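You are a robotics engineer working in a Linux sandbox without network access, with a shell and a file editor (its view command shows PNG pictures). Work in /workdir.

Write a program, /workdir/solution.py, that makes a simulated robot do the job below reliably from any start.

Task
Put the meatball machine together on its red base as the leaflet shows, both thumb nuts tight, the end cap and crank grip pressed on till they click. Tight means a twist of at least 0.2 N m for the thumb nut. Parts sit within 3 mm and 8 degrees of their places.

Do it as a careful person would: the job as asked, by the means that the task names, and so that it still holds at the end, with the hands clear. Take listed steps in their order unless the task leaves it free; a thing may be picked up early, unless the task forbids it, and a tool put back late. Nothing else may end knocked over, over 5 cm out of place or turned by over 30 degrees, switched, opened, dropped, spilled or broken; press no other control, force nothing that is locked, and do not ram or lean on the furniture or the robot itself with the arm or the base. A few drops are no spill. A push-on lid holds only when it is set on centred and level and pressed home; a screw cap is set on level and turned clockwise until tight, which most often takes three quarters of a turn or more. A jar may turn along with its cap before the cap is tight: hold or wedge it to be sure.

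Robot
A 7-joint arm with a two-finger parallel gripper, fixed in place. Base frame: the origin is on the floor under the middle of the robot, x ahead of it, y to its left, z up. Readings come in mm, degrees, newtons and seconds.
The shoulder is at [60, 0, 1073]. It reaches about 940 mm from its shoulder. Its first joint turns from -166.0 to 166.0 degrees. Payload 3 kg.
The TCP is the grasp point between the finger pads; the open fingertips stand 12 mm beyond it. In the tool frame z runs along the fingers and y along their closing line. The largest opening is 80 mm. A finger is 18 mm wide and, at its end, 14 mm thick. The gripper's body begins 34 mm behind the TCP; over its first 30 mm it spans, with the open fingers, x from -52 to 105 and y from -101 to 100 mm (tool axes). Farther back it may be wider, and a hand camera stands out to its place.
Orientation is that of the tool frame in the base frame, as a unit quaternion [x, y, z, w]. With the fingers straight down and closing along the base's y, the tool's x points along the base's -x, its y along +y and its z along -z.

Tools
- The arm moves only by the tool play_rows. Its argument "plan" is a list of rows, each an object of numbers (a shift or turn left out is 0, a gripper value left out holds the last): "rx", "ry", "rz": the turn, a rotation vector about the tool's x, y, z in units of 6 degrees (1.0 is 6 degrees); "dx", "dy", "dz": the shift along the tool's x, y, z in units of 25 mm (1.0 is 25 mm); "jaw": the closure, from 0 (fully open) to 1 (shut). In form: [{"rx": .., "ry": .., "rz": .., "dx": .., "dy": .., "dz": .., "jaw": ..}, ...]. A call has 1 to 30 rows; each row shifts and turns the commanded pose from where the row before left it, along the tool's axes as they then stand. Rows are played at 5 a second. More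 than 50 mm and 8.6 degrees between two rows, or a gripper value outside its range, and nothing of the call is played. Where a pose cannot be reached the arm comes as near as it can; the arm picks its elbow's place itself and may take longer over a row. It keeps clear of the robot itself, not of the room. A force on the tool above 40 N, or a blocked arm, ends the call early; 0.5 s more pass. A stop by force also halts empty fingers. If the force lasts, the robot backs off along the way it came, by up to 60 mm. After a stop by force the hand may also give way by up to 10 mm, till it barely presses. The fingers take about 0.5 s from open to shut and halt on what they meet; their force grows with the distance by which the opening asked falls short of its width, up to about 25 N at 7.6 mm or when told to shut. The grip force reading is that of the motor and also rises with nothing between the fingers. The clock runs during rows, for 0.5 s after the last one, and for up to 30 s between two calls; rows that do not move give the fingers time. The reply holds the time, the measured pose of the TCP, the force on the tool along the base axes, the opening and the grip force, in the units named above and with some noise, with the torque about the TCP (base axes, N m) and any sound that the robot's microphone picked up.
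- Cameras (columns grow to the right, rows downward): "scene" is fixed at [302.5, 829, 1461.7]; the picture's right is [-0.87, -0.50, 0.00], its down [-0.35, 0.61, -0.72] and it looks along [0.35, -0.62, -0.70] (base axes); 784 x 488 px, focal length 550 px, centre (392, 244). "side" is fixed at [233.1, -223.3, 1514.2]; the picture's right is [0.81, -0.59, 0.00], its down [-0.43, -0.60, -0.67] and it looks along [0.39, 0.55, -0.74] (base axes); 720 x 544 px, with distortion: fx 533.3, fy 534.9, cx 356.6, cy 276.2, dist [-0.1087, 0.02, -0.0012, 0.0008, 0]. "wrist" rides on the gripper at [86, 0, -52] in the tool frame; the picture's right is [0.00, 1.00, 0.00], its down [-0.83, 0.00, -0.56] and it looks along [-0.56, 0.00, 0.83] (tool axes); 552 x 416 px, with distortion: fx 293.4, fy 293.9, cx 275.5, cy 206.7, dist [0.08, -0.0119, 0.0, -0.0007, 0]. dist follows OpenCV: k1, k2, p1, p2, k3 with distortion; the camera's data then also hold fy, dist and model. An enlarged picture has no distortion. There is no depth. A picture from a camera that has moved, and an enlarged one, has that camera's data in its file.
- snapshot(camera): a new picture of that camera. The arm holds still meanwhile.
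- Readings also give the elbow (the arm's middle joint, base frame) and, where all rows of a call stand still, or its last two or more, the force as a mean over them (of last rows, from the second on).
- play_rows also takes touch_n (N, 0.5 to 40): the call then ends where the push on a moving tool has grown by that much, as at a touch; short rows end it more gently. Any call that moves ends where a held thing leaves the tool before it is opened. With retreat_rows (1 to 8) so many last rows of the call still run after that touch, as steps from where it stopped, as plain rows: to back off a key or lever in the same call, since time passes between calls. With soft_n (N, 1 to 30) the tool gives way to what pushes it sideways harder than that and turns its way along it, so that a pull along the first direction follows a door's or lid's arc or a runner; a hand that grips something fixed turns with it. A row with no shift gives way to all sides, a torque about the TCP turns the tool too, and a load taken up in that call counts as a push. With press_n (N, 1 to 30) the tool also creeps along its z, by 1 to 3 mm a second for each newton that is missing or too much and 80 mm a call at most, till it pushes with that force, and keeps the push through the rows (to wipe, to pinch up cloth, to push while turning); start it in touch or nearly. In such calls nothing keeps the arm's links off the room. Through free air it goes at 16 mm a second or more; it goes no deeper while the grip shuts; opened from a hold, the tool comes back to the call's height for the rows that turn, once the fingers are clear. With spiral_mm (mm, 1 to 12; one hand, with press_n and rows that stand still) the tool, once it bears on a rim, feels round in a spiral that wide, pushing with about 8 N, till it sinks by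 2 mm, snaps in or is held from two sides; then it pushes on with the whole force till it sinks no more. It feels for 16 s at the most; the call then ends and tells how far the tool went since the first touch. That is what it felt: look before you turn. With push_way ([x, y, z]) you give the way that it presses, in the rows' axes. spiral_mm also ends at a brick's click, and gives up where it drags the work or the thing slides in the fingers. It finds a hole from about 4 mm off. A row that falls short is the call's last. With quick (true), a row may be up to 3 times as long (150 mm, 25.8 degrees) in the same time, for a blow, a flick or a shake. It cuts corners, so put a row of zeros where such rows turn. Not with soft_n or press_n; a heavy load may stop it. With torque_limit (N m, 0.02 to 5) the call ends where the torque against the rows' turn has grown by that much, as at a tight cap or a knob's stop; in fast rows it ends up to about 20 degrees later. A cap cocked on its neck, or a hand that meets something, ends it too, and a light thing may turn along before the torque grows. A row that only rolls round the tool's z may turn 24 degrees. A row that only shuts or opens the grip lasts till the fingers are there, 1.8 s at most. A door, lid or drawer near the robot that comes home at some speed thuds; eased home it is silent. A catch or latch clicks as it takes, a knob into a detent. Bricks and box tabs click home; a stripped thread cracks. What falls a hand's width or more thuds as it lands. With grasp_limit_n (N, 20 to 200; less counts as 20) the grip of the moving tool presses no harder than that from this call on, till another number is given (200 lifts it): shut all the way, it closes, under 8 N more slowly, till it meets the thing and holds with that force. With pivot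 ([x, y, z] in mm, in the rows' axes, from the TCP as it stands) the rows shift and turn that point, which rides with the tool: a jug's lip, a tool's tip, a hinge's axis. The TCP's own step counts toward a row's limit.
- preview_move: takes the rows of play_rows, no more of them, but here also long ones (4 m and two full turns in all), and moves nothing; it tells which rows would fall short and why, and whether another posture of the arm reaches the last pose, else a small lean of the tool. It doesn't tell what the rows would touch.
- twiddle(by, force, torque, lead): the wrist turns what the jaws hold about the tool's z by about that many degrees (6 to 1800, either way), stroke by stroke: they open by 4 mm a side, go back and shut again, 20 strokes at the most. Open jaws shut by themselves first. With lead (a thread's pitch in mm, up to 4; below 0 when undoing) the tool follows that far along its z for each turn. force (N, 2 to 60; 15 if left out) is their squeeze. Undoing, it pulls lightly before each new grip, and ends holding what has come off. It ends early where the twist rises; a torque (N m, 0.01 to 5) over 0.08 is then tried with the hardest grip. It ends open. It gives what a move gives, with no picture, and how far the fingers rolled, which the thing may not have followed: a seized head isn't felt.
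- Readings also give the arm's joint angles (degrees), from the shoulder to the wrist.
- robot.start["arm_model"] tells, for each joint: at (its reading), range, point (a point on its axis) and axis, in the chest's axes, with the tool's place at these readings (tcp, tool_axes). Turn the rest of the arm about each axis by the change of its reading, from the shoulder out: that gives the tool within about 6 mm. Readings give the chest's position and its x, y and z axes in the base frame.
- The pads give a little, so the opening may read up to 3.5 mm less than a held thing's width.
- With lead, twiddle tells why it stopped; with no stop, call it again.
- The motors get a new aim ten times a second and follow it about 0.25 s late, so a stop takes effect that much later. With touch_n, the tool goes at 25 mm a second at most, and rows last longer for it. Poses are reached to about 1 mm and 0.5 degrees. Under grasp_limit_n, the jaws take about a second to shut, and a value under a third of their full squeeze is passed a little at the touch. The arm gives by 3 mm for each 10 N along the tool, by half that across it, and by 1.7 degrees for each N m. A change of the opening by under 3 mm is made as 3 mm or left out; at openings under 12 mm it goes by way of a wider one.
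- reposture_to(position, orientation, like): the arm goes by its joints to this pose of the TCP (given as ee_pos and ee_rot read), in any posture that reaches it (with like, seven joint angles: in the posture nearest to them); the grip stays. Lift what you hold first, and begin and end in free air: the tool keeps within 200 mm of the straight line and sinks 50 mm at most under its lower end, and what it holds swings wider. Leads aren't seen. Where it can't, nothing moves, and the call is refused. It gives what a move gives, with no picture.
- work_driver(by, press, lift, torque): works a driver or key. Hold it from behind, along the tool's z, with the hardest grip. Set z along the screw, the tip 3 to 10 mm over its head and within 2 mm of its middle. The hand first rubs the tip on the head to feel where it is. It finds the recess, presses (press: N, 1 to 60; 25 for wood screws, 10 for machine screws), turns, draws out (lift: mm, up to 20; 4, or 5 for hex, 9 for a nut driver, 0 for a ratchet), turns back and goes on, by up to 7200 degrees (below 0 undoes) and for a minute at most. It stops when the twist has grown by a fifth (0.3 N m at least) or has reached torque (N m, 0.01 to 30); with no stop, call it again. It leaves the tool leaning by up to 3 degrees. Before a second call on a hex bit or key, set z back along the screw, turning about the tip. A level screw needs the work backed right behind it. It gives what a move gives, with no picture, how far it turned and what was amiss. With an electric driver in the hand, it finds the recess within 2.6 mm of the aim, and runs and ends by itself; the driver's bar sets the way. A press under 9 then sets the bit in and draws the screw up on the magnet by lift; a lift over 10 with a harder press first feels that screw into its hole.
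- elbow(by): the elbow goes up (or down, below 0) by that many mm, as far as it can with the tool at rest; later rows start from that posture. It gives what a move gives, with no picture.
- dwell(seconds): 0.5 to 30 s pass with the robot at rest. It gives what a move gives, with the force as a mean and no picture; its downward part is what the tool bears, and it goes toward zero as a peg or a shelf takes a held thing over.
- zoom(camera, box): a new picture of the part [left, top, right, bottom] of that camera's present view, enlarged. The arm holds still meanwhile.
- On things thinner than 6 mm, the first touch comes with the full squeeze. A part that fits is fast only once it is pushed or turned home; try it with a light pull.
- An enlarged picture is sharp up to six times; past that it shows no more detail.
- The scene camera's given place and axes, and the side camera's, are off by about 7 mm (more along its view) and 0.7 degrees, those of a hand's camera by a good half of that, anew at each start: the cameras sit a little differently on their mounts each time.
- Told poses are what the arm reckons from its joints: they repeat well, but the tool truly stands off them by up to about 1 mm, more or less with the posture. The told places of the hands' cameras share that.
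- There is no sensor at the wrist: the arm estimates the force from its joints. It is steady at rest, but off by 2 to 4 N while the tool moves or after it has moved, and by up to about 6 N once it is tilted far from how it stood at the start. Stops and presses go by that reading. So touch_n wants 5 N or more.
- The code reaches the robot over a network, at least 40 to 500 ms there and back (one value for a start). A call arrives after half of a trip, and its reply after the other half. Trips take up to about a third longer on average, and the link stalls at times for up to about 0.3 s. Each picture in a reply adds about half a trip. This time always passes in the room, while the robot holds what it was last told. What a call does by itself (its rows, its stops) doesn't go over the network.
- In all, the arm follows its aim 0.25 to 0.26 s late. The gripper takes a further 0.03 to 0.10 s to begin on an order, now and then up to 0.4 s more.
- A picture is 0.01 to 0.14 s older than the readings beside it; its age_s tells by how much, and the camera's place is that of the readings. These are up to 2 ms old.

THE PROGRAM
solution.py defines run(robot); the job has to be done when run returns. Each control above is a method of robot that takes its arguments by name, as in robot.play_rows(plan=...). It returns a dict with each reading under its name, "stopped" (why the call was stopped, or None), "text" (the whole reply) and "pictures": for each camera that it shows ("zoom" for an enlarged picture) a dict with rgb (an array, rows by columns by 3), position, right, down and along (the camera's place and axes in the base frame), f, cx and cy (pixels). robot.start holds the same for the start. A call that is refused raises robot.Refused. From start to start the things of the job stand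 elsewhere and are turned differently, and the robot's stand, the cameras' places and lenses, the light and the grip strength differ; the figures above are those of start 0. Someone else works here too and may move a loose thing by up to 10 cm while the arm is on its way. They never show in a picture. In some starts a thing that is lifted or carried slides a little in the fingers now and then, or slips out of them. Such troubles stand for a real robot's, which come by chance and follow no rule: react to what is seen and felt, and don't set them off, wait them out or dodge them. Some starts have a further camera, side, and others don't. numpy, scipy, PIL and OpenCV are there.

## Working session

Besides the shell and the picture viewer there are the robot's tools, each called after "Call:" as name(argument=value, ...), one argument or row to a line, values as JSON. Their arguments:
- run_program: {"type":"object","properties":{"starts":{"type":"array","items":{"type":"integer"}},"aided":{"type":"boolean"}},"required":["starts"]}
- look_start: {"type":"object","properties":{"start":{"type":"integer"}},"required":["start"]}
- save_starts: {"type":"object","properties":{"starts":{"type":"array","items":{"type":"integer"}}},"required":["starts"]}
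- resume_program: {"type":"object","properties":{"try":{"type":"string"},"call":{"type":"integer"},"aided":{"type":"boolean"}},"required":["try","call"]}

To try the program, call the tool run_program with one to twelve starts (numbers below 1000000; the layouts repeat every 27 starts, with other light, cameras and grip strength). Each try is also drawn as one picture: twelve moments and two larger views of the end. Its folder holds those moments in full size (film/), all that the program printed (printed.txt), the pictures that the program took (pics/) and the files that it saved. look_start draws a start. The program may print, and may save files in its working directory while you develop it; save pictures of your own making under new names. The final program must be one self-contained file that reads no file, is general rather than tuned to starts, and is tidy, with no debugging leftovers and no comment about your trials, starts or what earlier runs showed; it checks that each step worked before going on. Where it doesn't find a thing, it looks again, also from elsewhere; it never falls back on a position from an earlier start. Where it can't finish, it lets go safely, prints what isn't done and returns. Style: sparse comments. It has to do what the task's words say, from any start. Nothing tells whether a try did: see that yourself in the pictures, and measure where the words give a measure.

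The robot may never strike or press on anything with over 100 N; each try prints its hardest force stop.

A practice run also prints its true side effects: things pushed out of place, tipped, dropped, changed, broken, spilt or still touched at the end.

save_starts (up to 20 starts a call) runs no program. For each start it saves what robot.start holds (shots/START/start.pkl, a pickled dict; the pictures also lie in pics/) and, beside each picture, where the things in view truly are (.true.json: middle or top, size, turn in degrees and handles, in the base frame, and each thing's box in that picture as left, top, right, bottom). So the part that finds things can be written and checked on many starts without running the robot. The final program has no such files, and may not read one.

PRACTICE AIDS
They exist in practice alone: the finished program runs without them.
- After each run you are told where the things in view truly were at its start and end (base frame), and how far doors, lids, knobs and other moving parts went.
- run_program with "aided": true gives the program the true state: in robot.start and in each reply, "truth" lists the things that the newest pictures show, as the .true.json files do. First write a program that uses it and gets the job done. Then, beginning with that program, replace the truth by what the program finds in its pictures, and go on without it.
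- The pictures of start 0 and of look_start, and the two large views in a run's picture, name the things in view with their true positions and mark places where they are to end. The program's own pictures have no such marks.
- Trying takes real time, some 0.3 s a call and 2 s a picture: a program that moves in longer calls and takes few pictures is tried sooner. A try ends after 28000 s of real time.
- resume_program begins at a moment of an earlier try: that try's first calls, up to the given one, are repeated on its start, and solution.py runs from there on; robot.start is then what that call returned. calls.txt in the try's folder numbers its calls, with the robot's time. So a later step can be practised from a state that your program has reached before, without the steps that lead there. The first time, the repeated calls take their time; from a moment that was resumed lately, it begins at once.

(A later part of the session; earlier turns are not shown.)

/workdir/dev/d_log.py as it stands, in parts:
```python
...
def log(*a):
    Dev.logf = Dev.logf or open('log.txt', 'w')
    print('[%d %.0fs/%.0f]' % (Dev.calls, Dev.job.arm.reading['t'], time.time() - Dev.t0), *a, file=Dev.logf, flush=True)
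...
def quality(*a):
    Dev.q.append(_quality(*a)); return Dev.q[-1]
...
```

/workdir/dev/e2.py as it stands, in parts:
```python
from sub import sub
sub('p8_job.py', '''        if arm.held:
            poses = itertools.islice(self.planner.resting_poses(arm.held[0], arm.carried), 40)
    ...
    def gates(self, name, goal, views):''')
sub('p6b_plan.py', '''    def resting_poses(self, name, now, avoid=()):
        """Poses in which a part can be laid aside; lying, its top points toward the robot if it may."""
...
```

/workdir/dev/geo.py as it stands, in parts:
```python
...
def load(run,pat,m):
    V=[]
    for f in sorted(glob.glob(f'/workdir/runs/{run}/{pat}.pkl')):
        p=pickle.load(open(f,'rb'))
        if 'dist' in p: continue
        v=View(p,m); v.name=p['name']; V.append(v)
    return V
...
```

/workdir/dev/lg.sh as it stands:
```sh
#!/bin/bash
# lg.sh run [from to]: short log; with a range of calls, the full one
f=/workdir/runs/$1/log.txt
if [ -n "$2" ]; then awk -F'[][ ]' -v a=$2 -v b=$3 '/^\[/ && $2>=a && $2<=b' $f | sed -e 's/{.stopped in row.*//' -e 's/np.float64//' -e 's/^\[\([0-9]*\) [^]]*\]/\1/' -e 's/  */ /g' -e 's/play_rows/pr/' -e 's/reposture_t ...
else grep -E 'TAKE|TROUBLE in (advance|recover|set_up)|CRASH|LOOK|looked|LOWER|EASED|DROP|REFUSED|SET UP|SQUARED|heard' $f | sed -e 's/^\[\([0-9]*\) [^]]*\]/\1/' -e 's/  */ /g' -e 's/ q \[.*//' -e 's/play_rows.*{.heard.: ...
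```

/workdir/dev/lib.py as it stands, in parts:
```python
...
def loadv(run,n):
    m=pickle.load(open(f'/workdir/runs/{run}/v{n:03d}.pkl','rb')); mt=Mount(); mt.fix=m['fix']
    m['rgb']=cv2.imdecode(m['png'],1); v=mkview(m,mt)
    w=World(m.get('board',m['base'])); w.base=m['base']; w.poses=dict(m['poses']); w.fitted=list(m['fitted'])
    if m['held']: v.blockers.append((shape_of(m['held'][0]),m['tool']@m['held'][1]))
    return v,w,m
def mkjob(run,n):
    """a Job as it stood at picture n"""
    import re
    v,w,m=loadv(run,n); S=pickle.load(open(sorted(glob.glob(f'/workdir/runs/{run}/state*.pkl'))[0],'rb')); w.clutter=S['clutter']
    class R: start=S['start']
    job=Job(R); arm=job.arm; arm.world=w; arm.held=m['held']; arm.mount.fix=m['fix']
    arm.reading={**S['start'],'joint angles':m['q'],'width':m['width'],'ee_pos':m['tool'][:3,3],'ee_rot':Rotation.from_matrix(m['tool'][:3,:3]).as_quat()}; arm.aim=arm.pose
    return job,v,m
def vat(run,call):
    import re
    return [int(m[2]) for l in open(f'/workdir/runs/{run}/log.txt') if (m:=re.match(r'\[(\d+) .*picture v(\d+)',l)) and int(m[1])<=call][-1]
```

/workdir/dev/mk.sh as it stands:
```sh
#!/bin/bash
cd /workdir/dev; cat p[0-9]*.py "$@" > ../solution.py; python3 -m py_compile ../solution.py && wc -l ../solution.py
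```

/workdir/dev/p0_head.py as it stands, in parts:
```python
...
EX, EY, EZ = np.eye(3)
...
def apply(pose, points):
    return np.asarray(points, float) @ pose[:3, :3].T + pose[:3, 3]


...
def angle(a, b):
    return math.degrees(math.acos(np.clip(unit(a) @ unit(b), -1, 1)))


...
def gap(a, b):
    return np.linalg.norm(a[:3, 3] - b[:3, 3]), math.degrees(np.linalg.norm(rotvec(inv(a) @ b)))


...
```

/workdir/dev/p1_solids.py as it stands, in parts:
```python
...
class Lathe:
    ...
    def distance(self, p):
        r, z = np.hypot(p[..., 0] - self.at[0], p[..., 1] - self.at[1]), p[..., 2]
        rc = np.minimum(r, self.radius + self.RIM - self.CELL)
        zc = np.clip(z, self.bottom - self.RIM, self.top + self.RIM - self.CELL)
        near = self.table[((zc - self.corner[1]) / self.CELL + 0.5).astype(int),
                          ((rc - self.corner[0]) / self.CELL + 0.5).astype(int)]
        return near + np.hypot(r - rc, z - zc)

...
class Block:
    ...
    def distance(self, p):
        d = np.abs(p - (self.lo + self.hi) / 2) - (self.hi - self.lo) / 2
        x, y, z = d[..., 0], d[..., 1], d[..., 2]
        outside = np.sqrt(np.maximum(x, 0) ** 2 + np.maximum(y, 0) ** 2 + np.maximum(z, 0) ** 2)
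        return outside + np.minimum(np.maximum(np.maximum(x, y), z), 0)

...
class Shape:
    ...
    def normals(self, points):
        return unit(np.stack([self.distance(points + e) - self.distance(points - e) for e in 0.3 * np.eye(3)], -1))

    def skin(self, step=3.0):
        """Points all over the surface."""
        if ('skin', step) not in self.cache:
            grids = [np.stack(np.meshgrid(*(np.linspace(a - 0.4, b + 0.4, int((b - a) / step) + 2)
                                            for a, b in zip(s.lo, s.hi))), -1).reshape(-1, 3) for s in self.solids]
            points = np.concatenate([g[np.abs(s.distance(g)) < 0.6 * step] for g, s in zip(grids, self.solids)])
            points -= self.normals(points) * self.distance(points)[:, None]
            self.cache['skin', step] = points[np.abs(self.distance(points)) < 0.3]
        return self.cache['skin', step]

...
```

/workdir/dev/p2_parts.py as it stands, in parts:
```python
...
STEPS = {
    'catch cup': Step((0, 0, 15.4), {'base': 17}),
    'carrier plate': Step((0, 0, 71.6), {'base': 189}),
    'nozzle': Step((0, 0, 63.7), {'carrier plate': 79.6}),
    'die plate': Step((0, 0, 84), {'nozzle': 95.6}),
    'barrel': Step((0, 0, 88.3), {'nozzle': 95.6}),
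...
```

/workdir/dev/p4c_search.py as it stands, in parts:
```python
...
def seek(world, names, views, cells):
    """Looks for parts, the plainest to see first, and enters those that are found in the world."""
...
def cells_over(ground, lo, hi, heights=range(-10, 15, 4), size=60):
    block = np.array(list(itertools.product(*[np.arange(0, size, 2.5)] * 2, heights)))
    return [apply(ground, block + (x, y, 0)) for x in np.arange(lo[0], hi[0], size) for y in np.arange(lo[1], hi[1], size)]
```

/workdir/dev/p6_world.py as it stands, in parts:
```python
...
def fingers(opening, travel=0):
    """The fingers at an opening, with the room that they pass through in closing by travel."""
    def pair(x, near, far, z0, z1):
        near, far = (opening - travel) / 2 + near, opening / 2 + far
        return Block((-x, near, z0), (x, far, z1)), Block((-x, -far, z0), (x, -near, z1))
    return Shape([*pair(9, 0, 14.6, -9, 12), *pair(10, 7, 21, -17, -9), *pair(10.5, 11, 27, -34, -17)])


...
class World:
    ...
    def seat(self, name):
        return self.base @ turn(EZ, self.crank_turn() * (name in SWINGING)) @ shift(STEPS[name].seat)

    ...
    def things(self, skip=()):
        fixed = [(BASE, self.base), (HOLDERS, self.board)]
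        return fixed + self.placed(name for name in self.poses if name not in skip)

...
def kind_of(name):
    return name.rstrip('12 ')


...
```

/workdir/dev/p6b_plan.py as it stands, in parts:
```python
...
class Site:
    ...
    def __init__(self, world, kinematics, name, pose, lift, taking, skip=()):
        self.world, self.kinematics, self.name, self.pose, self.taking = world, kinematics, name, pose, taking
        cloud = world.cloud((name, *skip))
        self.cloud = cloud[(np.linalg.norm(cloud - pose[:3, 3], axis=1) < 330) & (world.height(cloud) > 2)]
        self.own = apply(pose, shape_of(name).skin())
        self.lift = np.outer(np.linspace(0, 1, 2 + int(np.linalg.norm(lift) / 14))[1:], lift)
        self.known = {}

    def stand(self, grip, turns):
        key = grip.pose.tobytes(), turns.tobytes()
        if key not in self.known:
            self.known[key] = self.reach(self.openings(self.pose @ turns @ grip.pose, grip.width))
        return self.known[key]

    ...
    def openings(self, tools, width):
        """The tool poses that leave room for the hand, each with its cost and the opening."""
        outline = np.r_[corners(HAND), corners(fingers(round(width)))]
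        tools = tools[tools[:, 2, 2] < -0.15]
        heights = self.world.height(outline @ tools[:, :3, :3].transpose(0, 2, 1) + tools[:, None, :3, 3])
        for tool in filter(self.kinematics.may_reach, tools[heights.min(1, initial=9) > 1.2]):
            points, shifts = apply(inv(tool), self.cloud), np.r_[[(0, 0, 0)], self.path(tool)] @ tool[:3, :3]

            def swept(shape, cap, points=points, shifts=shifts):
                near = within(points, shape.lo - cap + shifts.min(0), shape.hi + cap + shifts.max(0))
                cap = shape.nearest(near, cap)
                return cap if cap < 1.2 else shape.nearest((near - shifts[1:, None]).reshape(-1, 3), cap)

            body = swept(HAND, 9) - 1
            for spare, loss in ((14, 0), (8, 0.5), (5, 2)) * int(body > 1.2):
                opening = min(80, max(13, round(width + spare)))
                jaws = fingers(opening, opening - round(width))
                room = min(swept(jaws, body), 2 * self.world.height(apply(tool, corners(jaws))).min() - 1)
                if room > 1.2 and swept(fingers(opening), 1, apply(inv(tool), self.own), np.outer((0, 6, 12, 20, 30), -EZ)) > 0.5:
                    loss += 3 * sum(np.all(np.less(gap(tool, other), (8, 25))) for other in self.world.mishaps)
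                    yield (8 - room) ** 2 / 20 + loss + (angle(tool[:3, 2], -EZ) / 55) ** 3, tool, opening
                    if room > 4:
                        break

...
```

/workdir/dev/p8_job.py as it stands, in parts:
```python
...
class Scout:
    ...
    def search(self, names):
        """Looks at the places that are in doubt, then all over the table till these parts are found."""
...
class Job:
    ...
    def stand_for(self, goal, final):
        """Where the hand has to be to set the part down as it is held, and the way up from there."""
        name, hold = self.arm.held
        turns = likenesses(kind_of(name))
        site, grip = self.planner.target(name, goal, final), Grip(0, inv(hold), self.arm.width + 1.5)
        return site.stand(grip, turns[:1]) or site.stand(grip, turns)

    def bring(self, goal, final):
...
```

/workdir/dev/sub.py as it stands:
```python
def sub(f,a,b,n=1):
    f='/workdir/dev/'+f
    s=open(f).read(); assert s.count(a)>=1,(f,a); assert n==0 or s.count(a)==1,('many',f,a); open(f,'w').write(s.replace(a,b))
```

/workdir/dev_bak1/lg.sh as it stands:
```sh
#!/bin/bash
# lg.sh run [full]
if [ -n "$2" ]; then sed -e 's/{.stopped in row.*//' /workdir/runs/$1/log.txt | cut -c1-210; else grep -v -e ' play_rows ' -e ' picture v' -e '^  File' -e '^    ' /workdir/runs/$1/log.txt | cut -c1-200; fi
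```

```bash
cd /workdir/dev; cat > e3.py <<'EOF'
from sub import sub
sub('p1_solids.py', "self.cache['skin', step] = points[np.abs(self.distance(points)) < 0.3]", "self.cache['skin', step] = np.random.default_rng(0).permutation(points[np.abs(self.distance(points)) < 0.3])")
sub('p6b_plan.py', '''        self.known = {}
''', '''        self.least = 1.2  # the room that the hand needs
        self.known = {}
''')
sub('p6b_plan.py', "return cap if cap < 1.2 else", "return cap if cap < self.least else")
sub('p6b_plan.py', "* int(body > 1.2):", "* int(body > self.least):")
sub('p6b_plan.py', "if room > 1.2 and swept(fingers(opening), 1, apply(inv(tool), self.own), np.outer((0, 6, 12, 20, 30), -EZ)) > 0.5:",
 "own = apply(inv(tool), self.own), np.outer((0, 6, 12, 20, 30), -EZ)\n                if room > self.least and swept(fingers(opening), 2, *own) > self.least - 0.7:")
sub('p8_job.py', '''        return site.stand(grip, turns[:1]) or site.stand(grip, turns)
''', '''        site.least = -1.5 if final else 0
        return site.stand(grip, turns[:1]) or site.stand(grip, turns)
''')
EOF
python3 e3.py; grep -n "def skin" -A10 p1_solids.py | head -12; grep -n "skin(" p*.py | grep -v "skin()" ; cd ..; dev/lg.sh 020_start29 86 96; dev/lg.sh 020_start29 146 151;  dev/lg.sh 020_start30 225 231;  dev/lg.sh 020_start30 467 476
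```

```text
143:    def skin(self, step=3.0):
144-        """Points all over the surface."""
145-        if ('skin', step) not in self.cache:
146-            grids = [np.stack(np.meshgrid(*(np.linspace(a - 0.4, b + 0.4, int((b - a) / step) + 2)
147-                                            for a, b in zip(s.lo, s.hi))), -1).reshape(-1, 3) for s in self.solids]
148-            points = np.concatenate([g[np.abs(s.distance(g)) < 0.6 * step] for g, s in zip(grids, self.solids)])
149-            points -= self.normals(points) * self.distance(points)[:, None]
150-            self.cache['skin', step] = np.random.default_rng(0).permutation(points[np.abs(self.distance(points)) < 0.3])
151-        return self.cache['skin', step]
152-
153-    def on_skin(self, pieces):
p1_solids.py:143:    def skin(self, step=3.0):
p1_solids.py:153:    def on_skin(self, pieces):
p1_solids.py:162:            self.cache[step] = self.on_skin(c for s in (*self.solids, *self.holes) for c in s.creases(step))
p1_solids.py:163:        limbs = self.on_skin(c for s in self.solids for c in s.limbs(eye, step))
86 rp (0.9 -130.1 109.2 | 0.0 0.2 yaw -0) F [ 2. 0.6 -1.1] Tz 0.02 w 15.8 {dq: (2.3), q: array([ 55., 9., 2., 144., -1., 26., -77.])}
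87 picture v018 f 421
87 resting 79 79 47 79 56 78 78 (0.1 -106.8 11.2 | -0.0 0.0 yaw 180) err [ 0.3 1. -0.5] tilt 0
88 pr 12 {touch_n: 8} (0.6 -129.5 51.4 | 0.0 0.2 yaw -0) F [ 1.2 0.1 -2.8] Tz 0.01 w 15.8 
89 picture v019 f 323
89 resting 77 77 74 (0.1 -106.7 11.1 | -0.0 0.0 yaw 180) err [ 0.3 1.1 -0.5] tilt 0
90 pr 1 {touch_n: 8} (0.8 -129.6 47.6 | 0.0 0.2 yaw -0) F [-0.9 1.1 -2.9] Tz 0.1 w 15.8 
91 pr 9 {touch_n: 8} (0.8 -129.0 23.2 | 0.0 0.2 yaw -0) F [-0.4 0.5 -1.2] Tz 0.04 w 15.8 
92 pr 1 {} (0.8 -129.1 23.2 | 0.2 0.2 yaw -0) F [-0.8 0.7 -1.3] Tz 0.07 w 7.8 
93 pr DROP stopped in row 10: the held thing left the tool; the commanded pose is now the measured one (1.3 -130.1 73.2 | 0.0 0.2 yaw -0)
93 TROUBLE in grasp the carrier plate slipped out of the fingers
93 TROUBLE in take the carrier plate slipped out of the fingers
93 TROUBLE in advance the carrier plate slipped out of the fingers
93 RECOVER
94 dwell 0 {seconds: 0.5} (1.3 -130.2 73.1 | 0.0 0.2 yaw -0) F [ 1.9 -0.2 -2.1] Tz -0.07 w 0.0 
95 pr 1 {} (1.3 -130.2 73.1 | 0.0 0.2 yaw -0) F [ 1.9 -0.3 -2.1] Tz -0.07 w 10.1 
96 pr 8 {touch_n: 25} (1.0 -130.8 109.5 | 0.0 0.2 yaw -0) F [ 0.3 0.5 -1. ] Tz 0.03 w 10.1 
96 ADVANCE carrier plate grip force 0.1
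96 LOOK NEAR [ 1.3 -107.3 61. ] missing [carrier plate]
146 pr 1 {} (4.4 -115.5 24.0 | -0.1 20.5 yaw 180) F [ 2.7 -1.4 -2.6] Tz 0.29 w 7.8 
147 pr 11 {touch_n: 15} (4.0 -115.1 74.2 | -0.1 20.5 yaw 180) F [ 1.7 -0.5 -3.6] Tz 0.1 w 7.8 
147 grasped w 7.8 force 30.8
148 picture v031 f 305
148 hold q 70 70 moved [0.6 0.6 0.6] rot [-0.6 0.1 -0.5] (3.4 -133.0 58.8 | 0.2 -21.1 yaw 0) err [-1. 1.3 0.1] tilt 21
148 REFUSED reposture_to was refused: it found no way there; nothing moved
149 rp (-10.7 -112.0 137.4 | -3.3 19.1 yaw -180) F [ 1.8 0.2 -4.5] Tz 0.05 w 7.8 {dq: (1.4), q: array([ 65., 6., -8., 152., -5., 3., 108.])}
150 rp (3.7 -115.0 204.8 | -0.3 20.4 yaw 180) F [ 2.7 0.2 -3.9] Tz 0.13 w 7.8 {dq: (1.1), q: array([ 54., -6., 2., 153., -14., 14., 114.])}
151 rp (0.8 21.8 340.7 | -0.2 -0.5 yaw 179) F [ 1.1 0.4 -3.7] Tz -0.08 w 7.8 {dq: (1.1), q: array([ 53., 11., 1., 101., 0., 68., 100.])}
225 pr 21 {touch_n: 8} (-1.0 2.0 127.5 | -0.9 0.2 yaw -165) F [1.2 1.7 0.1] Tz -0.03 w 14.0 
226 picture v055 f 436
226 hold q 69 69 moved [0.2 0.1 0.2] rot [-0.2 0.4 0.3] (-1.5 1.1 102.0 | 0.7 -0.2 yaw -90) err [ 0.2 -1.8 -0.8] tilt 1
226 sight True 0.66/2796 moved [ 0.1 -0.1 -0.1] total [-0.4 -0.6 0.2] -0.0
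226 gates (-0.4 0.8 95.8 | 0.0 -0.0 yaw -90)
227 pr 6 {touch_n: 8} (-1.5 1.9 118.8 | -0.4 -0.1 yaw -165) F [1.9 0.1 4.2] Tz -0.06 w 14.0 
228 pr 6 {touch_n: 8} (-0.9 2.0 117.9 | -0.4 -0.0 yaw -164) F [ 2.3 -0.1 1.7] Tz -0.13 w 14.0 stopped in row 4: TOUCH 
228 LOWER short 8.3 (-1.2 1.0 92.4 | 0.2 0.0 yaw -90)
229 pr 17 {press_n: 8, push_way: [-0.006307421359522018, -0.0004175644802471017, 0.9999800208382654]} (-1.6 2.5 109.4 | -0.1 0.4 yaw -164) F [ 3.6 -1.6 6.8] Tz -0.15 w 14
229 EASED (-1.7 1.7 83.9 | -0.1 -0.4 yaw -90)
230 pr 1 {} (-1.9 2.2 109.3 | -0.1 0.4 yaw -164) F [1.5 0.2 0.4] Tz -0.05 w 20.0 
231 pr 24 {touch_n: 8} (-1.4 1.2 222.7 | -0.2 0.3 yaw -164) F [ 0.9 1.3 -2.4] Tz -0.16 w 20.0 
467 pr 6 {touch_n: 8} (65.8 1.0 213.1 | 0.2 -0.1 yaw -105) F [ 0.4 -0.7 0.5] Tz -0.07 w 24.8 
468 picture v114 f 482
468 hold q 75 75 moved [ 0.5 0.2 -0.1] rot [-0.1 -0.2 0. ] (65.7 -0.2 196.0 | -0.1 0.0 yaw -60) err [ 0.2 0.7 -1.6] tilt 0
468 sight True 0.64/3119 moved [ 0. -0. 0.1] total [-0.2 -0.7 0.4] 0.2
468 gates (66.0 -0.0 189.0 | -0.0 0.0 yaw -60)
469 pr 6 {touch_n: 8} (65.7 0.9 204.0 | 0.3 -0.0 yaw -105) F [-0.8 0.2 3.6] Tz -0.04 w 24.8 
470 pr 3 {touch_n: 8} (65.7 0.7 204.0 | 0.2 -0.1 yaw -105) F [-0.1 0.1 1.1] Tz -0.09 w 24.8 stopped in row 3: TOUCH 
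470 LOWER short 5.0 (65.5 -0.5 186.9 | -0.1 0.0 yaw -60)
471 pr 6 {} (66.5 1.0 203.9 | -0.0 -0.0 yaw 17) F [ 0.9 1.1 -1. ] Tz -0.13 w 24.8 
472 pr 8 {press_n: 6} (68.5 1.0 196.5 | 0.1 -0.1 yaw -176) F [ 0.9 -4.9 7.5] Tz -0.06 w 24.8 
472 EASED (67.4 0.8 179.3 | -0.2 -0.0 yaw -131)
473 pr 1 {} (68.6 0.9 196.4 | 0.2 -0.2 yaw -176) F [0.2 1.6 1.1] Tz -0.17 w 39.8 
474 pr 10 {touch_n: 8} (66.0 0.8 240.2 | 0.1 -0.1 yaw -175) F [ 0. 1.1 -2.4] Tz -0.18 w 39.8 
475 picture v115 f 422
475 sight True 0.63/495 moved [-0.9 -0.5 -0.2] total [-1.1 -1.3 0.2] -0.3
475 INSPECT thumb nut 1 up 5.8 q 32 67 70 (66.1 0.3 181.5 | 1.5 0.1 yaw -130) err [-1.5 -2.7 -0.3] tilt 0 [([515.0, 433.0, 757.0], -133.0), ([411.0, 544.0, 939.0], 178.0)
475 ADVANCE thumb nut 1 grip force 0.0
476 pr 1 {} (66.9 2.0 240.5 | 0.2 -0.2 yaw -174) F [-0.1 1.4 -2.5] Tz -0.2 w 33.8 
```

```bash
cd /workdir; dev/lg.sh 020_start29 490 512 | cut -c1-150
```

```text
490 pr 1 {} (66.5 -1.0 191.2 | 0.0 -0.0 yaw 180) F [-0.2 -1.2 -3.8] Tz 0.06 w 34.0 
491 pr 13 {} (66.0 -1.2 191.0 | 0.4 -0.2 yaw 110) F [ 1.9 0.2 -2.1] Tz 0.03 w 34.0 
492 pr 1 {} (66.4 -1.1 191.1 | 0.4 -0.2 yaw 109) F [ 3.6 1.9 -1.5] Tz 0.1 w 24.5 
493 pr 13 {torque_limit: 0.25} (66.5 -1.1 190.2 | -0.0 -0.3 yaw -180) F [ 1.8 0.1 -4. ] Tz 0.07 w 24.5 
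494 pr 1 {} (66.6 -1.0 191.3 | -0.0 -0.3 yaw -180) F [ 0.3 -1.3 -3. ] Tz 0.06 w 34.6 
495 pr 1 {} (66.7 -1.2 190.2 | -0.0 -0.3 yaw -180) F [ 0.9 -0.9 -3.5] Tz 0.06 w 34.6 
496 pr 13 {} (66.7 -1.8 190.4 | 0.2 -0.2 yaw 109) F [ 1.2 -3.1 -3.2] Tz 0.04 w 34.6 
497 pr 1 {} (66.4 -1.3 190.7 | 0.3 -0.1 yaw 108) F [ 0.3 -5.3 -1.7] Tz 0.14 w 25.1 
498 pr 13 {torque_limit: 0.25} (66.5 -1.1 190.5 | -0.2 -0.3 yaw 55) F [-1.1 0.1 -0.7] Tz 0.26 w 24.7 stopped in row 4: the torque grew by the amount a
499 pr 1 {} (66.5 -1.1 190.5 | -0.2 -0.3 yaw 54) F [-1. 0.3 -0.7] Tz 0.17 w 34.6 
500 pr 1 {} (66.5 -1.1 190.5 | -0.2 -0.3 yaw 54) F [-1. 0.3 -0.7] Tz 0.17 w 34.6 
501 pr 3 {} (66.5 -1.0 190.7 | -0.2 -0.3 yaw 117) F [ 0.7 -0.5 -3.3] Tz 0.17 w 34.6 
502 pr 1 {} (66.5 -1.1 190.6 | -0.2 -0.4 yaw 116) F [ 1.1 -0.8 -3. ] Tz 0.06 w 24.5 
503 pr 13 {torque_limit: 0.25} (66.5 -1.0 190.5 | -0.1 -0.3 yaw 108) F [-0.7 -1.7 -0.4] Tz 0.15 w 24.7 stopped in row 2: the torque grew by the amount
504 pr 1 {} (66.4 -1.1 190.5 | -0.1 -0.3 yaw 108) F [-0.7 -0.1 -1.9] Tz 0.08 w 34.6 
505 pr 1 {} (66.5 -1.0 190.5 | -0.1 -0.3 yaw 108) F [-0.6 -0.2 -1.9] Tz 0.08 w 34.6 
506 pr 1 {} (66.4 -0.9 190.7 | -0.0 -0.2 yaw 120) F [-0.7 -2.7 -2.4] Tz 0.12 w 34.6 
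507 pr 1 {} (66.5 -1.0 190.6 | -0.0 -0.2 yaw 120) F [-0.1 -2.7 -2.4] Tz 0.1 w 25.1 
508 pr 13 {torque_limit: 0.25} (66.5 -1.2 190.4 | -0.1 -0.2 yaw 102) F [ 0.6 -2.4 -1.9] Tz 0.0 w 25.1 stopped in row 3: the torque grew by the amount 
509 pr 7 {} (66.5 -1.1 190.4 | -0.1 -0.4 yaw 67) F [-1. -0.4 -3.1] Tz 0.37 w 25.3 
510 pr 1 {} (66.5 -1.1 190.4 | -0.2 -0.3 yaw 67) F [-1.1 0. -3.6] Tz 0.06 w 34.2 
511 pr 10 {touch_n: 15} (66.2 -1.1 237.9 | -0.2 -0.3 yaw 67) F [ 0.3 0.2 -3.6] Tz 0.05 w 34.2 
512 picture v109 f 378
512 sight True 0.52/3585 moved [ 1.1 0.2 -0.2] total [ 0.8 0.3 -0.2] 0.1
512 INSPECT thumb nut 1 up -0.2 q 64 23 64 (66.1 -0.1 175.5 | -0.7 -0.8 yaw -15) err [ 0.6 2. -0.1] tilt 0 [([446.0, 437.0, 933.0], -68.0), ([539.0, 3
512 ADVANCE thumb nut 2 grip force 0.1
512 TAKE thumb nut 2 final cost 1.3 w 24.6 open 39 tau 0 (212.1 -16.3 -0.1 | 1.9 -0.4 yaw 45) q [ 32. 24. 1. 121. 3. 35. -134.]
```

```bash
cd /workdir; for r in runs/01[5-9]* runs/020*; do python3 - $r <<'EOF'
import sys,re
L=open(sys.argv[1]+'/log.txt').read().split('\n'); o=''
tz=lambda l: float(re.search(r'Tz (\S+)',l)[1])
g=[float(x) for x in re.findall(r'grasped w \S+ force (\S+)','\n'.join(L))]
for i,l in enumerate(L):
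    if 'torque grew' in l and 'play_rows 7' in L[i+1]: o+=' | %.2f -> %.2f %.2f'%(tz(L[i+1]),tz(L[i+2]),tz(L[i+3]))
print(sys.argv[1],max(g,default=0),o)
EOF
done; grep -n "mean" dev/d_log.py | cut -c1-200; python3 - <<'EOF'
import pickle
S=pickle.load(open('/workdir/runs/020_start29/state0053.pkl','rb')); print(S['start'].keys())
EOF
tail -5 runs/020_start29/calls.txt; ls runs/020_start29 | grep -v -e '^v[0-9]' -e '^state'
```

```text
runs/015_start5 31.2 
runs/016_start5 31.7 
runs/018_start5 31.3 
runs/019_start27 31.6  | 0.27 -> 0.13 -0.19 | 0.15 -> 0.21 -0.17
runs/019_start36 25.7 
runs/020_start29 31.5  | 0.37 -> 0.06 0.05 | 0.38 -> 0.02 0.11
runs/020_start30 38.7  | 0.48 -> -0.10 -0.02 | 0.32 -> -0.18 -0.18
43:    extra = {k: v for k, v in r.items() if k not in Dev.keys and not k.startswith(('joints allow', 'mean force', 'stops so far', 'stopped in row')) and 'times;' not in k}
dict_keys(['stopped', 'text', 't', 'ee_pos', 'ee_rot', 'ft_force', 'ft_torque', 'width', 'grasp_force', 'joint angles', 'elbow', 'chest position', 'chest axes', 'truth', 'pictures', 'arm_model'])
712 1247.2 s zoom
713 1248.8 s dwell
714 1249.9 s play_rows
715 1251.2 s play_rows
716 1252.4 s reposture_to
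calls.txt
film
film.png
log.txt
pics
printed.txt
solution.pyTraceback (most recent call last):
  File "<stdin>", line 2, in <module>
FileNotFoundError: [Errno 2] No such file or directory: 'runs/017_start5/log.txt'
```

```bash
cd /workdir; grep -h -E "twiddle" runs/*/log.txt runs/*/printed.txt | head; grep -E "ADVANCE" runs/015_start5/log.txt | tail -5; cat dev/d_exp.py | head -30; grep -n "torque" runs/01[3-5]_start5/log.txt | sed -e 's/{.stopped in row.*//' | cut -c1-200 | tail -22
```

```text
[298 643s/803]     twiddle 0 {'by': 1800, 'force': 20, 'torque': 0.26, 'lead': 1} (66.7 -0.5 201.2 | -0.1 0.3 yaw -176) F [ 0.8 -1.  -0.1] w 39.9  {'fingers rolled': 1150.0, 'strokes': 7}
[299 713s/1066]     twiddle 0 {'by': 1800, 'force': 20, 'torque': 0.26, 'lead': 1} (66.6 -0.4 199.7 | 0.6 -0.1 yaw -165) F [ 0.6 -1.2  0.4] w 38.8  {'fingers rolled': 1070.0, 'strokes': 7}
[300 756s/1284]     twiddle 0 {'by': 1800, 'force': 20, 'torque': 0.26, 'lead': 1} (66.4 -0.4 199.5 | 0.8 -0.1 yaw -17) F [ 0.3 -2.7 -1.4] w 39.1 the twist at the wrist rose to the torque asked for {'fingers rolled': 184.0, 'strokes': 5}
[322 857s/1683]     twiddle 0 {'by': 1800, 'force': 20, 'torque': 0.26, 'lead': 1} (-65.7 -0.2 203.3 | -0.8 -0.6 yaw 169) F [ 0.4 -2.1 -0.3] w 38.4  {'fingers rolled': 1150.0, 'strokes': 7}
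[323 918s/1965]     twiddle 0 {'by': 1800, 'force': 20, 'torque': 0.26, 'lead': 1} (-64.7 -0.2 201.4 | -0.9 -0.8 yaw 169) F [ 0.  -1.4  0.8] w 38.4  {'fingers rolled': 900.0, 'strokes': 6}
[324 977s/2293]     twiddle 0 {'by': 1800, 'force': 20, 'torque': 0.26, 'lead': 1} (-68.0 7.2 200.9 | -1.3 -0.4 yaw -118) F [ 1.4 -1.8  0.3] w 58.9 it turns too hard, or the strokes slip, at about 0.18 N m {'fingers rolled': 500.0, 'strokes': 5}
736/942 twiddle [574.8 193.9 938.7] q7 36 F [ 0.8 -3.7  0.7] T [0.43 0.16 0.03] w 38.8 the twist at the wrist rose to the torque asked for []
[530 1007s/2131] ADVANCE crank grip force 0.1
[531 1008s/2133] ADVANCE crank grip force 0.0
[532 1010s/2134] ADVANCE crank grip force 0.0
[533 1011s/2135] ADVANCE crank grip force 0.1
[534 1013s/2136] ADVANCE crank grip force 0.0
_withdraw = Job.withdraw
def withdraw(self):
    if self.world.due() is None:
        import inspect, textwrap
        src = open('solution.py').read()
        src = src[src.index('    def swing_crank'):src.index('    def finish')].replace('-world.crank_turn()', '25').replace('swing_crank', 'swing_off')
        exec(textwrap.dedent(src), globals())
        log('TEST SWING'); swing_off(self); self.assemble()
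    _withdraw(self)
Job.withdraw = withdraw
runs/015_start5/log.txt:72:[321 629s/692]     play_rows 13 {'torque_limit': 0.25} (66.0 -0.7 195.0 | 0.2 -0.3 yaw -170) F [-4.1 -3.8  0.8] Tz -0.04 w 25.1  
runs/015_start5/log.txt:77:[326 640s/738]     play_rows 13 {'torque_limit': 0.25} (66.1 -0.5 194.2 | 0.1 -0.2 yaw -169) F [-3.6 -2.3  2.2] Tz -0.01 w 25.1  
runs/015_start5/log.txt:82:[331 653s/795]     play_rows 13 {'torque_limit': 0.25} (66.0 -0.7 193.6 | -0.0 -0.1 yaw -169) F [2.6 0.  1.6] Tz 0.0 w 24.7  
runs/015_start5/log.txt:87:[336 663s/847]     play_rows 13 {'torque_limit': 0.25} (66.0 -0.8 192.7 | -0.0 -0.1 yaw -169) F [-2.2 -3.5 -0.4] Tz 0.0 w 24.7  
runs/015_start5/log.txt:92:[341 675s/903]     play_rows 13 {'torque_limit': 0.25} (65.9 -0.7 191.9 | -0.1 -0.0 yaw -169) F [-3.3 -0.9  0.6] Tz 0.08 w 25.1  
runs/015_start5/log.txt:97:[346 688s/971]     play_rows 13 {'torque_limit': 0.25} (66.1 -0.6 191.2 | -0.1 0.2 yaw -169) F [-2.2 -4.1  0.4] Tz 0.04 w 25.1  
runs/015_start5/log.txt:102:[351 696s/1004]     play_rows 13 {'torque_limit': 0.25} (66.9 -0.4 190.9 | -0.1 -0.2 yaw 52) F [-1.6 -1.7  1.1] Tz -0.13 w 24.7 stopped in row 5: the torque grew by the amo
runs/015_start5/log.txt:111:[360 711s/1097]     play_rows 12 {'torque_limit': 0.25} (67.7 -0.2 191.2 | -0.2 0.0 yaw -170) F [-4.2 -3.2  0.7] Tz 0.1 w 24.7  
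runs/015_start5/log.txt:116:[365 719s/1124]     play_rows 13 {'torque_limit': 0.25} (66.3 -0.1 191.1 | -0.0 -0.4 yaw 124) F [-1.3 -0.8  1.6] Tz -0.07 w 25.1 stopped in row 2: the torque grew by the am
runs/015_start5/log.txt:125:[374 729s/1180]     play_rows 12 {'torque_limit': 0.25} (66.6 0.3 191.0 | -0.1 -0.5 yaw 90) F [ 0.4 -1.6  0.5] Tz 0.0 w 24.7 stopped in row 3: the torque grew by the amount
runs/015_start5/log.txt:134:[383 739s/1241]     play_rows 12 {'torque_limit': 0.25} (66.5 0.3 191.0 | -0.1 -0.4 yaw 99) F [ 0.9 -2.1  1.4] Tz 0.11 w 24.7 stopped in row 2: the torque grew by the amoun
runs/015_start5/log.txt:183:[415 789s/1371]       TEXT ft_torque: [0.32, 0.13, 0.04] / width: 24.7 / grasp_force: 30.9
runs/015_start5/log.txt:199:[425 812s/1509]     play_rows 12 {'torque_limit': 0.25} (-65.6 -0.4 196.0 | -0.1 0.2 yaw -150) F [ 0.8 -1.5 -0.2] Tz 0.07 w 25.1  
runs/015_start5/log.txt:204:[430 824s/1562]     play_rows 12 {'torque_limit': 0.25} (-65.8 -0.4 195.3 | 0.0 0.2 yaw -149) F [-1.9 -0.3 -0.4] Tz -0.08 w 24.7  
runs/015_start5/log.txt:209:[435 836s/1609]     play_rows 12 {'torque_limit': 0.25} (-66.0 -0.3 194.6 | 0.1 -0.2 yaw -150) F [ 0.7 -1.4 -2.3] Tz 0.05 w 24.7  
runs/015_start5/log.txt:214:[440 848s/1667]     play_rows 12 {'torque_limit': 0.25} (-66.1 -0.5 193.5 | -0.1 -0.2 yaw -150) F [-1.5 -2.2  0. ] Tz 0.08 w 25.1  
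runs/015_start5/log.txt:219:[445 859s/1714]     play_rows 12 {'torque_limit': 0.25} (-65.9 -0.3 193.3 | 0.1 -0.2 yaw -150) F [ 0.  -2.2  1.4] Tz -0.06 w 24.7  
runs/015_start5/log.txt:224:[450 870s/1765]     play_rows 12 {'torque_limit': 0.25} (-65.7 -0.2 192.2 | -0.2 0.2 yaw -150) F [-0.1 -1.1  1.5] Tz -0.02 w 25.1  
runs/015_start5/log.txt:229:[455 881s/1813]     play_rows 12 {'torque_limit': 0.25} (-66.0 -0.2 191.0 | -0.1 0.1 yaw -150) F [ 1.  -1.7  0.2] Tz -0.04 w 24.7  
runs/015_start5/log.txt:234:[460 892s/1848]     play_rows 12 {'torque_limit': 0.25} (-65.5 -0.3 190.6 | -0.3 0.2 yaw -28) F [ 0.7 -0.3 -0.4] Tz 0.07 w 24.7 stopped in row 8: the torque grew by the amo
runs/015_start5/log.txt:243:[469 906s/1916]     play_rows 12 {'torque_limit': 0.25} (-65.1 0.3 190.2 | 0.0 0.2 yaw -150) F [-1.2 -3.5  0.2] Tz 0.28 w 24.7  
runs/015_start5/log.txt:248:[474 914s/1944]     play_rows 12 {'torque_limit': 0.25} (-65.9 -0.2 190.2 | -0.1 0.5 yaw 84) F [ 0.2 -2.6  2. ] Tz -0.02 w 25.1 stopped in row 4: the torque grew by the amo
```

```bash
cd /workdir/dev; cat > e4.py <<'EOF'
from sub import sub
sub('p1_solids.py', '''    def skin(self, step=3.0):
        """Points all over the surface."""
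        if ('skin', step) not in self.cache:
            grids = [np.stack(np.meshgrid(*(np.linspace(a - 0.4, b + 0.4, int((b - a) / step) + 2)
                                            for a, b in zip(s.lo, s.hi))), -1).reshape(-1, 3) for s in self.solids]
            points = np.concatenate([g[np.abs(s.distance(g)) < 0.6 * step] for g, s in zip(grids, self.solids)])
            points -= self.normals(points) * self.distance(points)[:, None]
            self.cache['skin', step] = np.random.default_rng(0).permutation(points[np.abs(self.distance(points)) < 0.3])
        return self.cache['skin', step]
''', '''    def skin(self):
        """Points all over the surface, about 3 mm apart and in no order."""
        if 'skin' not in self.cache:
            grids = [np.stack(np.meshgrid(*(np.linspace(a - 0.4, b + 0.4, int((b - a) / 3) + 2)
                                            for a, b in zip(s.lo, s.hi))), -1).reshape(-1, 3) for s in self.solids]
            points = np.concatenate([g[np.abs(s.distance(g)) < 1.8] for g, s in zip(grids, self.solids)])
            points -= self.normals(points) * self.distance(points)[:, None]
            self.cache['skin'] = np.random.default_rng(0).permutation(points[np.abs(self.distance(points)) < 0.3])
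        return self.cache['skin']
''')
EOF
python3 e4.py; ./mk.sh d_log.py; cat > t.py <<'EOF'
from lib import *
for run,c in (('020_start29',319),('020_start29',342),('020_start30',180),('020_start30',201),('020_start30',314)):
    job,v,m=mkjob(run,vat(run,c)); w=job.world; name,hold=job.arm.held
    s=job.stand_for(w.seat(name),True); print(name,s and (s.cost,s.opening))
for run in ('020_start29','020_start30'):
    V=[]; S=pickle.load(open(sorted(glob.glob(f'/workdir/runs/{run}/state*.pkl'))[0],'rb'))
    for n in range(1,7):
        v,w,m=loadv(run,n); v.mount.fix=S['fix']; V.append(v)
    w=World(S['base']); seek(w,STEPS,V,cells_over(w.board,(-450,-270),(450,210)))
    for n in STEPS: print(n[-5:], '%.2f %.1f/%.0f'%(quality(kind_of(n),w.poses[n],V,w.things((n,))),gap(w.poses[n],S['poses'][n])[0],angle(w.poses[n][:3,2],EZ)),end='; ')
    print()
EOF
python3 t.py
```

```text
2390 ../solution.py
hopper (np.float64(4.784043717835705), 17)
hopper (np.float64(4.2597707924062815), 17)
die plate (np.float64(2.844353169367104), 30)
die plate (np.float64(2.6197370528122064), 30)
hopper (np.float64(4.092056027713325), 17)
h cup 0.53 0.0/0; plate 0.67 2.6/0; ozzle 0.57 0.0/0; plate 0.59 0.0/12; arrel 0.55 0.0/0; indle 0.58 0.0/90; opper 0.67 0.0/0; e bar 0.66 0.0/0;  bush 0.70 0.0/0; nut 1 0.63 0.0/0; nut 2 0.63 0.0/0; crank 0.51 0.0/0; d cap 0.73 0.0/0;  grip 0.64 0.0/86; 
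h cup 0.50 0.5/0; plate 0.62 2.9/0; ozzle 0.56 0.6/26; plate 0.58 0.0/0; arrel 0.58 0.8/0; indle 0.56 0.0/102; opper 0.65 0.0/0; e bar 0.64 0.2/0;  bush 0.58 0.0/0; nut 1 0.61 0.2/0; nut 2 0.61 0.7/0; crank 0.53 2.4/0; d cap 0.69 0.0/0;  grip 0.54 0.0/86; 
```

Call:
run_program(
  starts=[31,33,34,35],
  aided=true,
)

```text
start 31: the program ran to its end; ended at 935 s after 574 calls; force stops 0; side effects: none; picture: runs/021_start31/film.png
truly, at the start (base frame, mm): catch cup middle [829.0, 334.0, 767.0], turned 165.0 degrees; carrier plate middle [618.0, 260.0, 766.0], turned -90.0 degrees; nozzle middle [566.0, 531.0, 767.0], turned 83.0 degrees; die plate middle [512.0, 602.0, 755.0], turned 81.0 degrees; barrel middle [504.0, 400.0, 771.0], turned -176.0 degrees; feed spindle middle [564.0, 579.0, 771.0], turned 49.0 degrees; hopper middle [775.0, 430.0, 765.0], turned -90.0 degrees; bridge bar middle [552.0, 260.0, 766.0], turned -90.0 degrees; bearing bush middle [742.0, 1.0, 762.0], turned -32.0 degrees; crank middle [755.0, 66.0, 775.0], turned 38.0 degrees; thumb nut middle [555.0, 39.0, 757.0], turned -76.0 degrees; thumb nut middle [538.0, 85.0, 757.0], turned -93.0 degrees; end cap middle [659.0, -33.0, 758.0], turned 69.0 degrees; crank grip middle [620.0, 52.0, 761.0], turned 54.0 degrees
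truly, at the end (base frame, mm): catch cup middle [724.0, 260.0, 783.0], turned 106.0 degrees; carrier plate middle [724.0, 260.0, 826.0], turned -90.0 degrees; nozzle middle [725.0, 261.0, 830.0], turned 53.0 degrees; die plate middle [726.0, 261.0, 844.0], turned 90.0 degrees; barrel middle [725.0, 261.0, 865.0], turned -37.0 degrees; feed spindle middle [725.0, 261.0, 904.0], turned 0.0 degrees; hopper middle [725.0, 261.0, 898.0], turned 54.0 degrees; bridge bar middle [725.0, 261.0, 922.0], turned 91.0 degrees; bearing bush middle [725.0, 261.0, 931.0], turned -77.0 degrees; crank middle [724.0, 228.0, 959.0], turned -92.0 degrees; thumb nut middle [724.0, 326.0, 933.0], turned -91.0 degrees; thumb nut middle [725.0, 194.0, 933.0], turned -133.0 degrees; end cap middle [725.0, 260.0, 963.0], turned 9.0 degrees; crank grip middle [724.0, 195.0, 971.0], turned -19.0 degrees; machine base middle [725.0, 260.0, 844.0], turned -89.0 degrees; blue work board middle [690.0, 260.0, 760.0], turned -90.0 degrees
The machine is put together.
fitted 14 robot 935 s, real 2897 s

start 33: the program ran to its end; ended at 1194 s after 612 calls; force stops 0; side effects: none; picture: runs/021_start33/film.png
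truly, at the start (base frame, mm): catch cup middle [159.0, 457.0, 767.0], turned -39.0 degrees; carrier plate middle [324.0, 409.0, 766.0], turned -45.0 degrees; nozzle middle [119.0, 679.0, 766.0], turned -71.0 degrees; die plate middle [55.0, 537.0, 756.0], turned -44.0 degrees; barrel middle [233.0, 564.0, 776.0], turned -170.0 degrees; feed spindle middle [216.0, 815.0, 762.0], turned -148.0 degrees; hopper middle [315.0, 640.0, 765.0], turned -45.0 degrees; bridge bar middle [277.0, 362.0, 766.0], turned -45.0 degrees; bearing bush middle [506.0, 546.0, 762.0], turned -8.0 degrees; crank middle [573.0, 439.0, 767.0], turned 105.0 degrees; thumb nut middle [476.0, 248.0, 757.0], turned 63.0 degrees; thumb nut middle [454.0, 157.0, 757.0], turned -17.0 degrees; end cap middle [573.0, 238.0, 758.0], turned 173.0 degrees; crank grip middle [516.0, 292.0, 761.0], turned -5.0 degrees; red t-shirt middle [29.0, 809.0, 784.0], its own corners (two of the hem, then the upper outer ends) [[101.0, 748.0, 743.0], [8.0, 803.0, 742.0], [177.0, 843.0, 752.0], [35.0, 718.0, 741.0]], the middle of its top edge [-27.0, 910.0, 745.0], 12% lying open
truly, at the end (base frame, mm): catch cup middle [399.0, 485.0, 783.0], turned -44.0 degrees; carrier plate middle [399.0, 485.0, 826.0], turned 135.0 degrees; nozzle middle [399.0, 485.0, 830.0], turned 34.0 degrees; die plate middle [400.0, 486.0, 844.0], turned -136.0 degrees; barrel middle [400.0, 485.0, 865.0], turned 70.0 degrees; feed spindle middle [400.0, 486.0, 904.0], turned 137.0 degrees; hopper middle [399.0, 485.0, 898.0], turned 130.0 degrees; bridge bar middle [400.0, 485.0, 922.0], turned 135.0 degrees; bearing bush middle [400.0, 485.0, 931.0], turned 28.0 degrees; crank middle [424.0, 463.0, 959.0], turned -43.0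 degrees; thumb nut middle [352.0, 531.0, 933.0], turned 52.0 degrees; thumb nut middle [446.0, 438.0, 933.0], turned -46.0 degrees; end cap middle [400.0, 485.0, 963.0], turned 130.0 degrees; crank grip middle [448.0, 440.0, 971.0], turned 23.0 degrees; machine base middle [399.0, 484.0, 844.0], turned -45.0 degrees; blue work board middle [375.0, 459.0, 760.0], turned -45.0 degrees
The machine is put together.
fitted 14 robot 1193 s, real 3819 s

start 34: the program ran to its end; ended at 1133 s after 625 calls; force stops 0; side effects: none; picture: runs/021_start34/film.png
truly, at the start (base frame, mm): catch cup middle [122.0, 600.0, 767.0], turned -135.0 degrees; carrier plate middle [253.0, 550.0, 766.0], turned -45.0 degrees; nozzle middle [64.0, 686.0, 768.0], turned -45.0 degrees; die plate middle [28.0, 774.0, 759.0], turned 82.0 degrees; barrel middle [161.0, 721.0, 776.0], turned 41.0 degrees; feed spindle middle [173.0, 823.0, 765.0], turned 118.0 degrees; hopper middle [244.0, 781.0, 765.0], turned -45.0 degrees; bridge bar middle [206.0, 503.0, 766.0], turned -45.0 degrees; bearing bush middle [444.0, 431.0, 762.0], turned -98.0 degrees; crank middle [399.0, 694.0, 767.0], turned 118.0 degrees; thumb nut middle [375.0, 374.0, 757.0], turned 67.0 degrees; thumb nut middle [412.0, 345.0, 757.0], turned -33.0 degrees; end cap middle [414.0, 284.0, 758.0], turned 92.0 degrees; crank grip middle [301.0, 447.0, 761.0], turned 80.0 degrees
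truly, at the end (base frame, mm): catch cup middle [330.0, 627.0, 783.0], turned 105.0 degrees; carrier plate middle [331.0, 627.0, 826.0], turned -44.0 degrees; nozzle middle [331.0, 627.0, 830.0], turned -59.0 degrees; die plate middle [332.0, 627.0, 844.0], turned -43.0 degrees; barrel middle [332.0, 627.0, 865.0], turned 43.0 degrees; feed spindle middle [332.0, 627.0, 904.0], turned 136.0 degrees; hopper middle [332.0, 628.0, 898.0], turned -72.0 degrees; bridge bar middle [331.0, 627.0, 922.0], turned 136.0 degrees; bearing bush middle [331.0, 627.0, 931.0], turned 124.0 degrees; crank middle [355.0, 604.0, 959.0], turned -44.0 degrees; thumb nut middle [283.0, 673.0, 933.0], turned -80.0 degrees; thumb nut middle [377.0, 581.0, 933.0], turned 28.0 degrees; end cap middle [332.0, 626.0, 963.0], turned -132.0 degrees; crank grip middle [379.0, 581.0, 971.0], turned -37.0 degrees; machine base middle [330.0, 627.0, 844.0], turned -44.0 degrees; blue work board middle [304.0, 601.0, 760.0], turned -45.0 degrees
feed spindle: the feed spindle can't be set down as it is held
end cap: the fingers didn't get the end cap
The machine is put together.
fitted 14 robot 1133 s, real 3412 s

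start 35: the program ran to its end; ended at 1027 s after 562 calls; force stops 0; side effects: none; picture: runs/021_start35/film.png
truly, at the start (base frame, mm): catch cup middle [165.0, 503.0, 767.0], turned -132.0 degrees; carrier plate middle [324.0, 409.0, 766.0], turned -45.0 degrees; nozzle middle [27.0, 553.0, 760.0], turned 18.0 degrees; die plate middle [262.0, 576.0, 759.0], turned -91.0 degrees; barrel middle [133.0, 667.0, 776.0], turned -130.0 degrees; feed spindle middle [166.0, 666.0, 768.0], turned 1.0 degrees; hopper middle [317.0, 674.0, 765.0], turned 53.0 degrees; bridge bar middle [277.0, 362.0, 766.0], turned -45.0 degrees; bearing bush middle [572.0, 463.0, 762.0], turned 15.0 degrees; crank middle [569.0, 371.0, 772.0], turned 82.0 degrees; thumb nut middle [520.0, 215.0, 757.0], turned 79.0 degrees; thumb nut middle [419.0, 204.0, 757.0], turned 80.0 degrees; end cap middle [509.0, 170.0, 758.0], turned -45.0 degrees; crank grip middle [602.0, 522.0, 751.0], turned -158.0 degrees; machine base middle [400.0, 484.0, 844.0], turned -45.0 degrees; blue work board middle [375.0, 460.0, 760.0], turned -45.0 degrees
truly, at the end (base frame, mm): catch cup middle [399.0, 484.0, 783.0], turned 120.0 degrees; carrier plate middle [399.0, 485.0, 826.0], turned -44.0 degrees; nozzle middle [398.0, 485.0, 830.0], turned -101.0 degrees; die plate middle [398.0, 486.0, 844.0], turned 42.0 degrees; barrel middle [398.0, 485.0, 865.0], turned 51.0 degrees; feed spindle middle [399.0, 485.0, 904.0], turned -43.0 degrees; hopper middle [397.0, 485.0, 898.0], turned -146.0 degrees; bridge bar middle [399.0, 485.0, 922.0], turned 136.0 degrees; bearing bush middle [400.0, 485.0, 931.0], turned 151.0 degrees; crank middle [424.0, 462.0, 959.0],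 turned -43.0 degrees; thumb nut middle [447.0, 438.0, 933.0], turned 58.0 degrees; thumb nut middle [352.0, 530.0, 933.0], turned 88.0 degrees; end cap middle [400.0, 484.0, 963.0], turned 3.0 degrees; crank grip middle [448.0, 440.0, 971.0], turned -157.0 degrees; machine base middle [399.0, 484.0, 844.0], turned -44.0 degrees; blue work board middle [375.0, 460.0, 760.0], turned -45.0 degrees
The machine is put together.
fitted 14 robot 1027 s, real 3179 s
```

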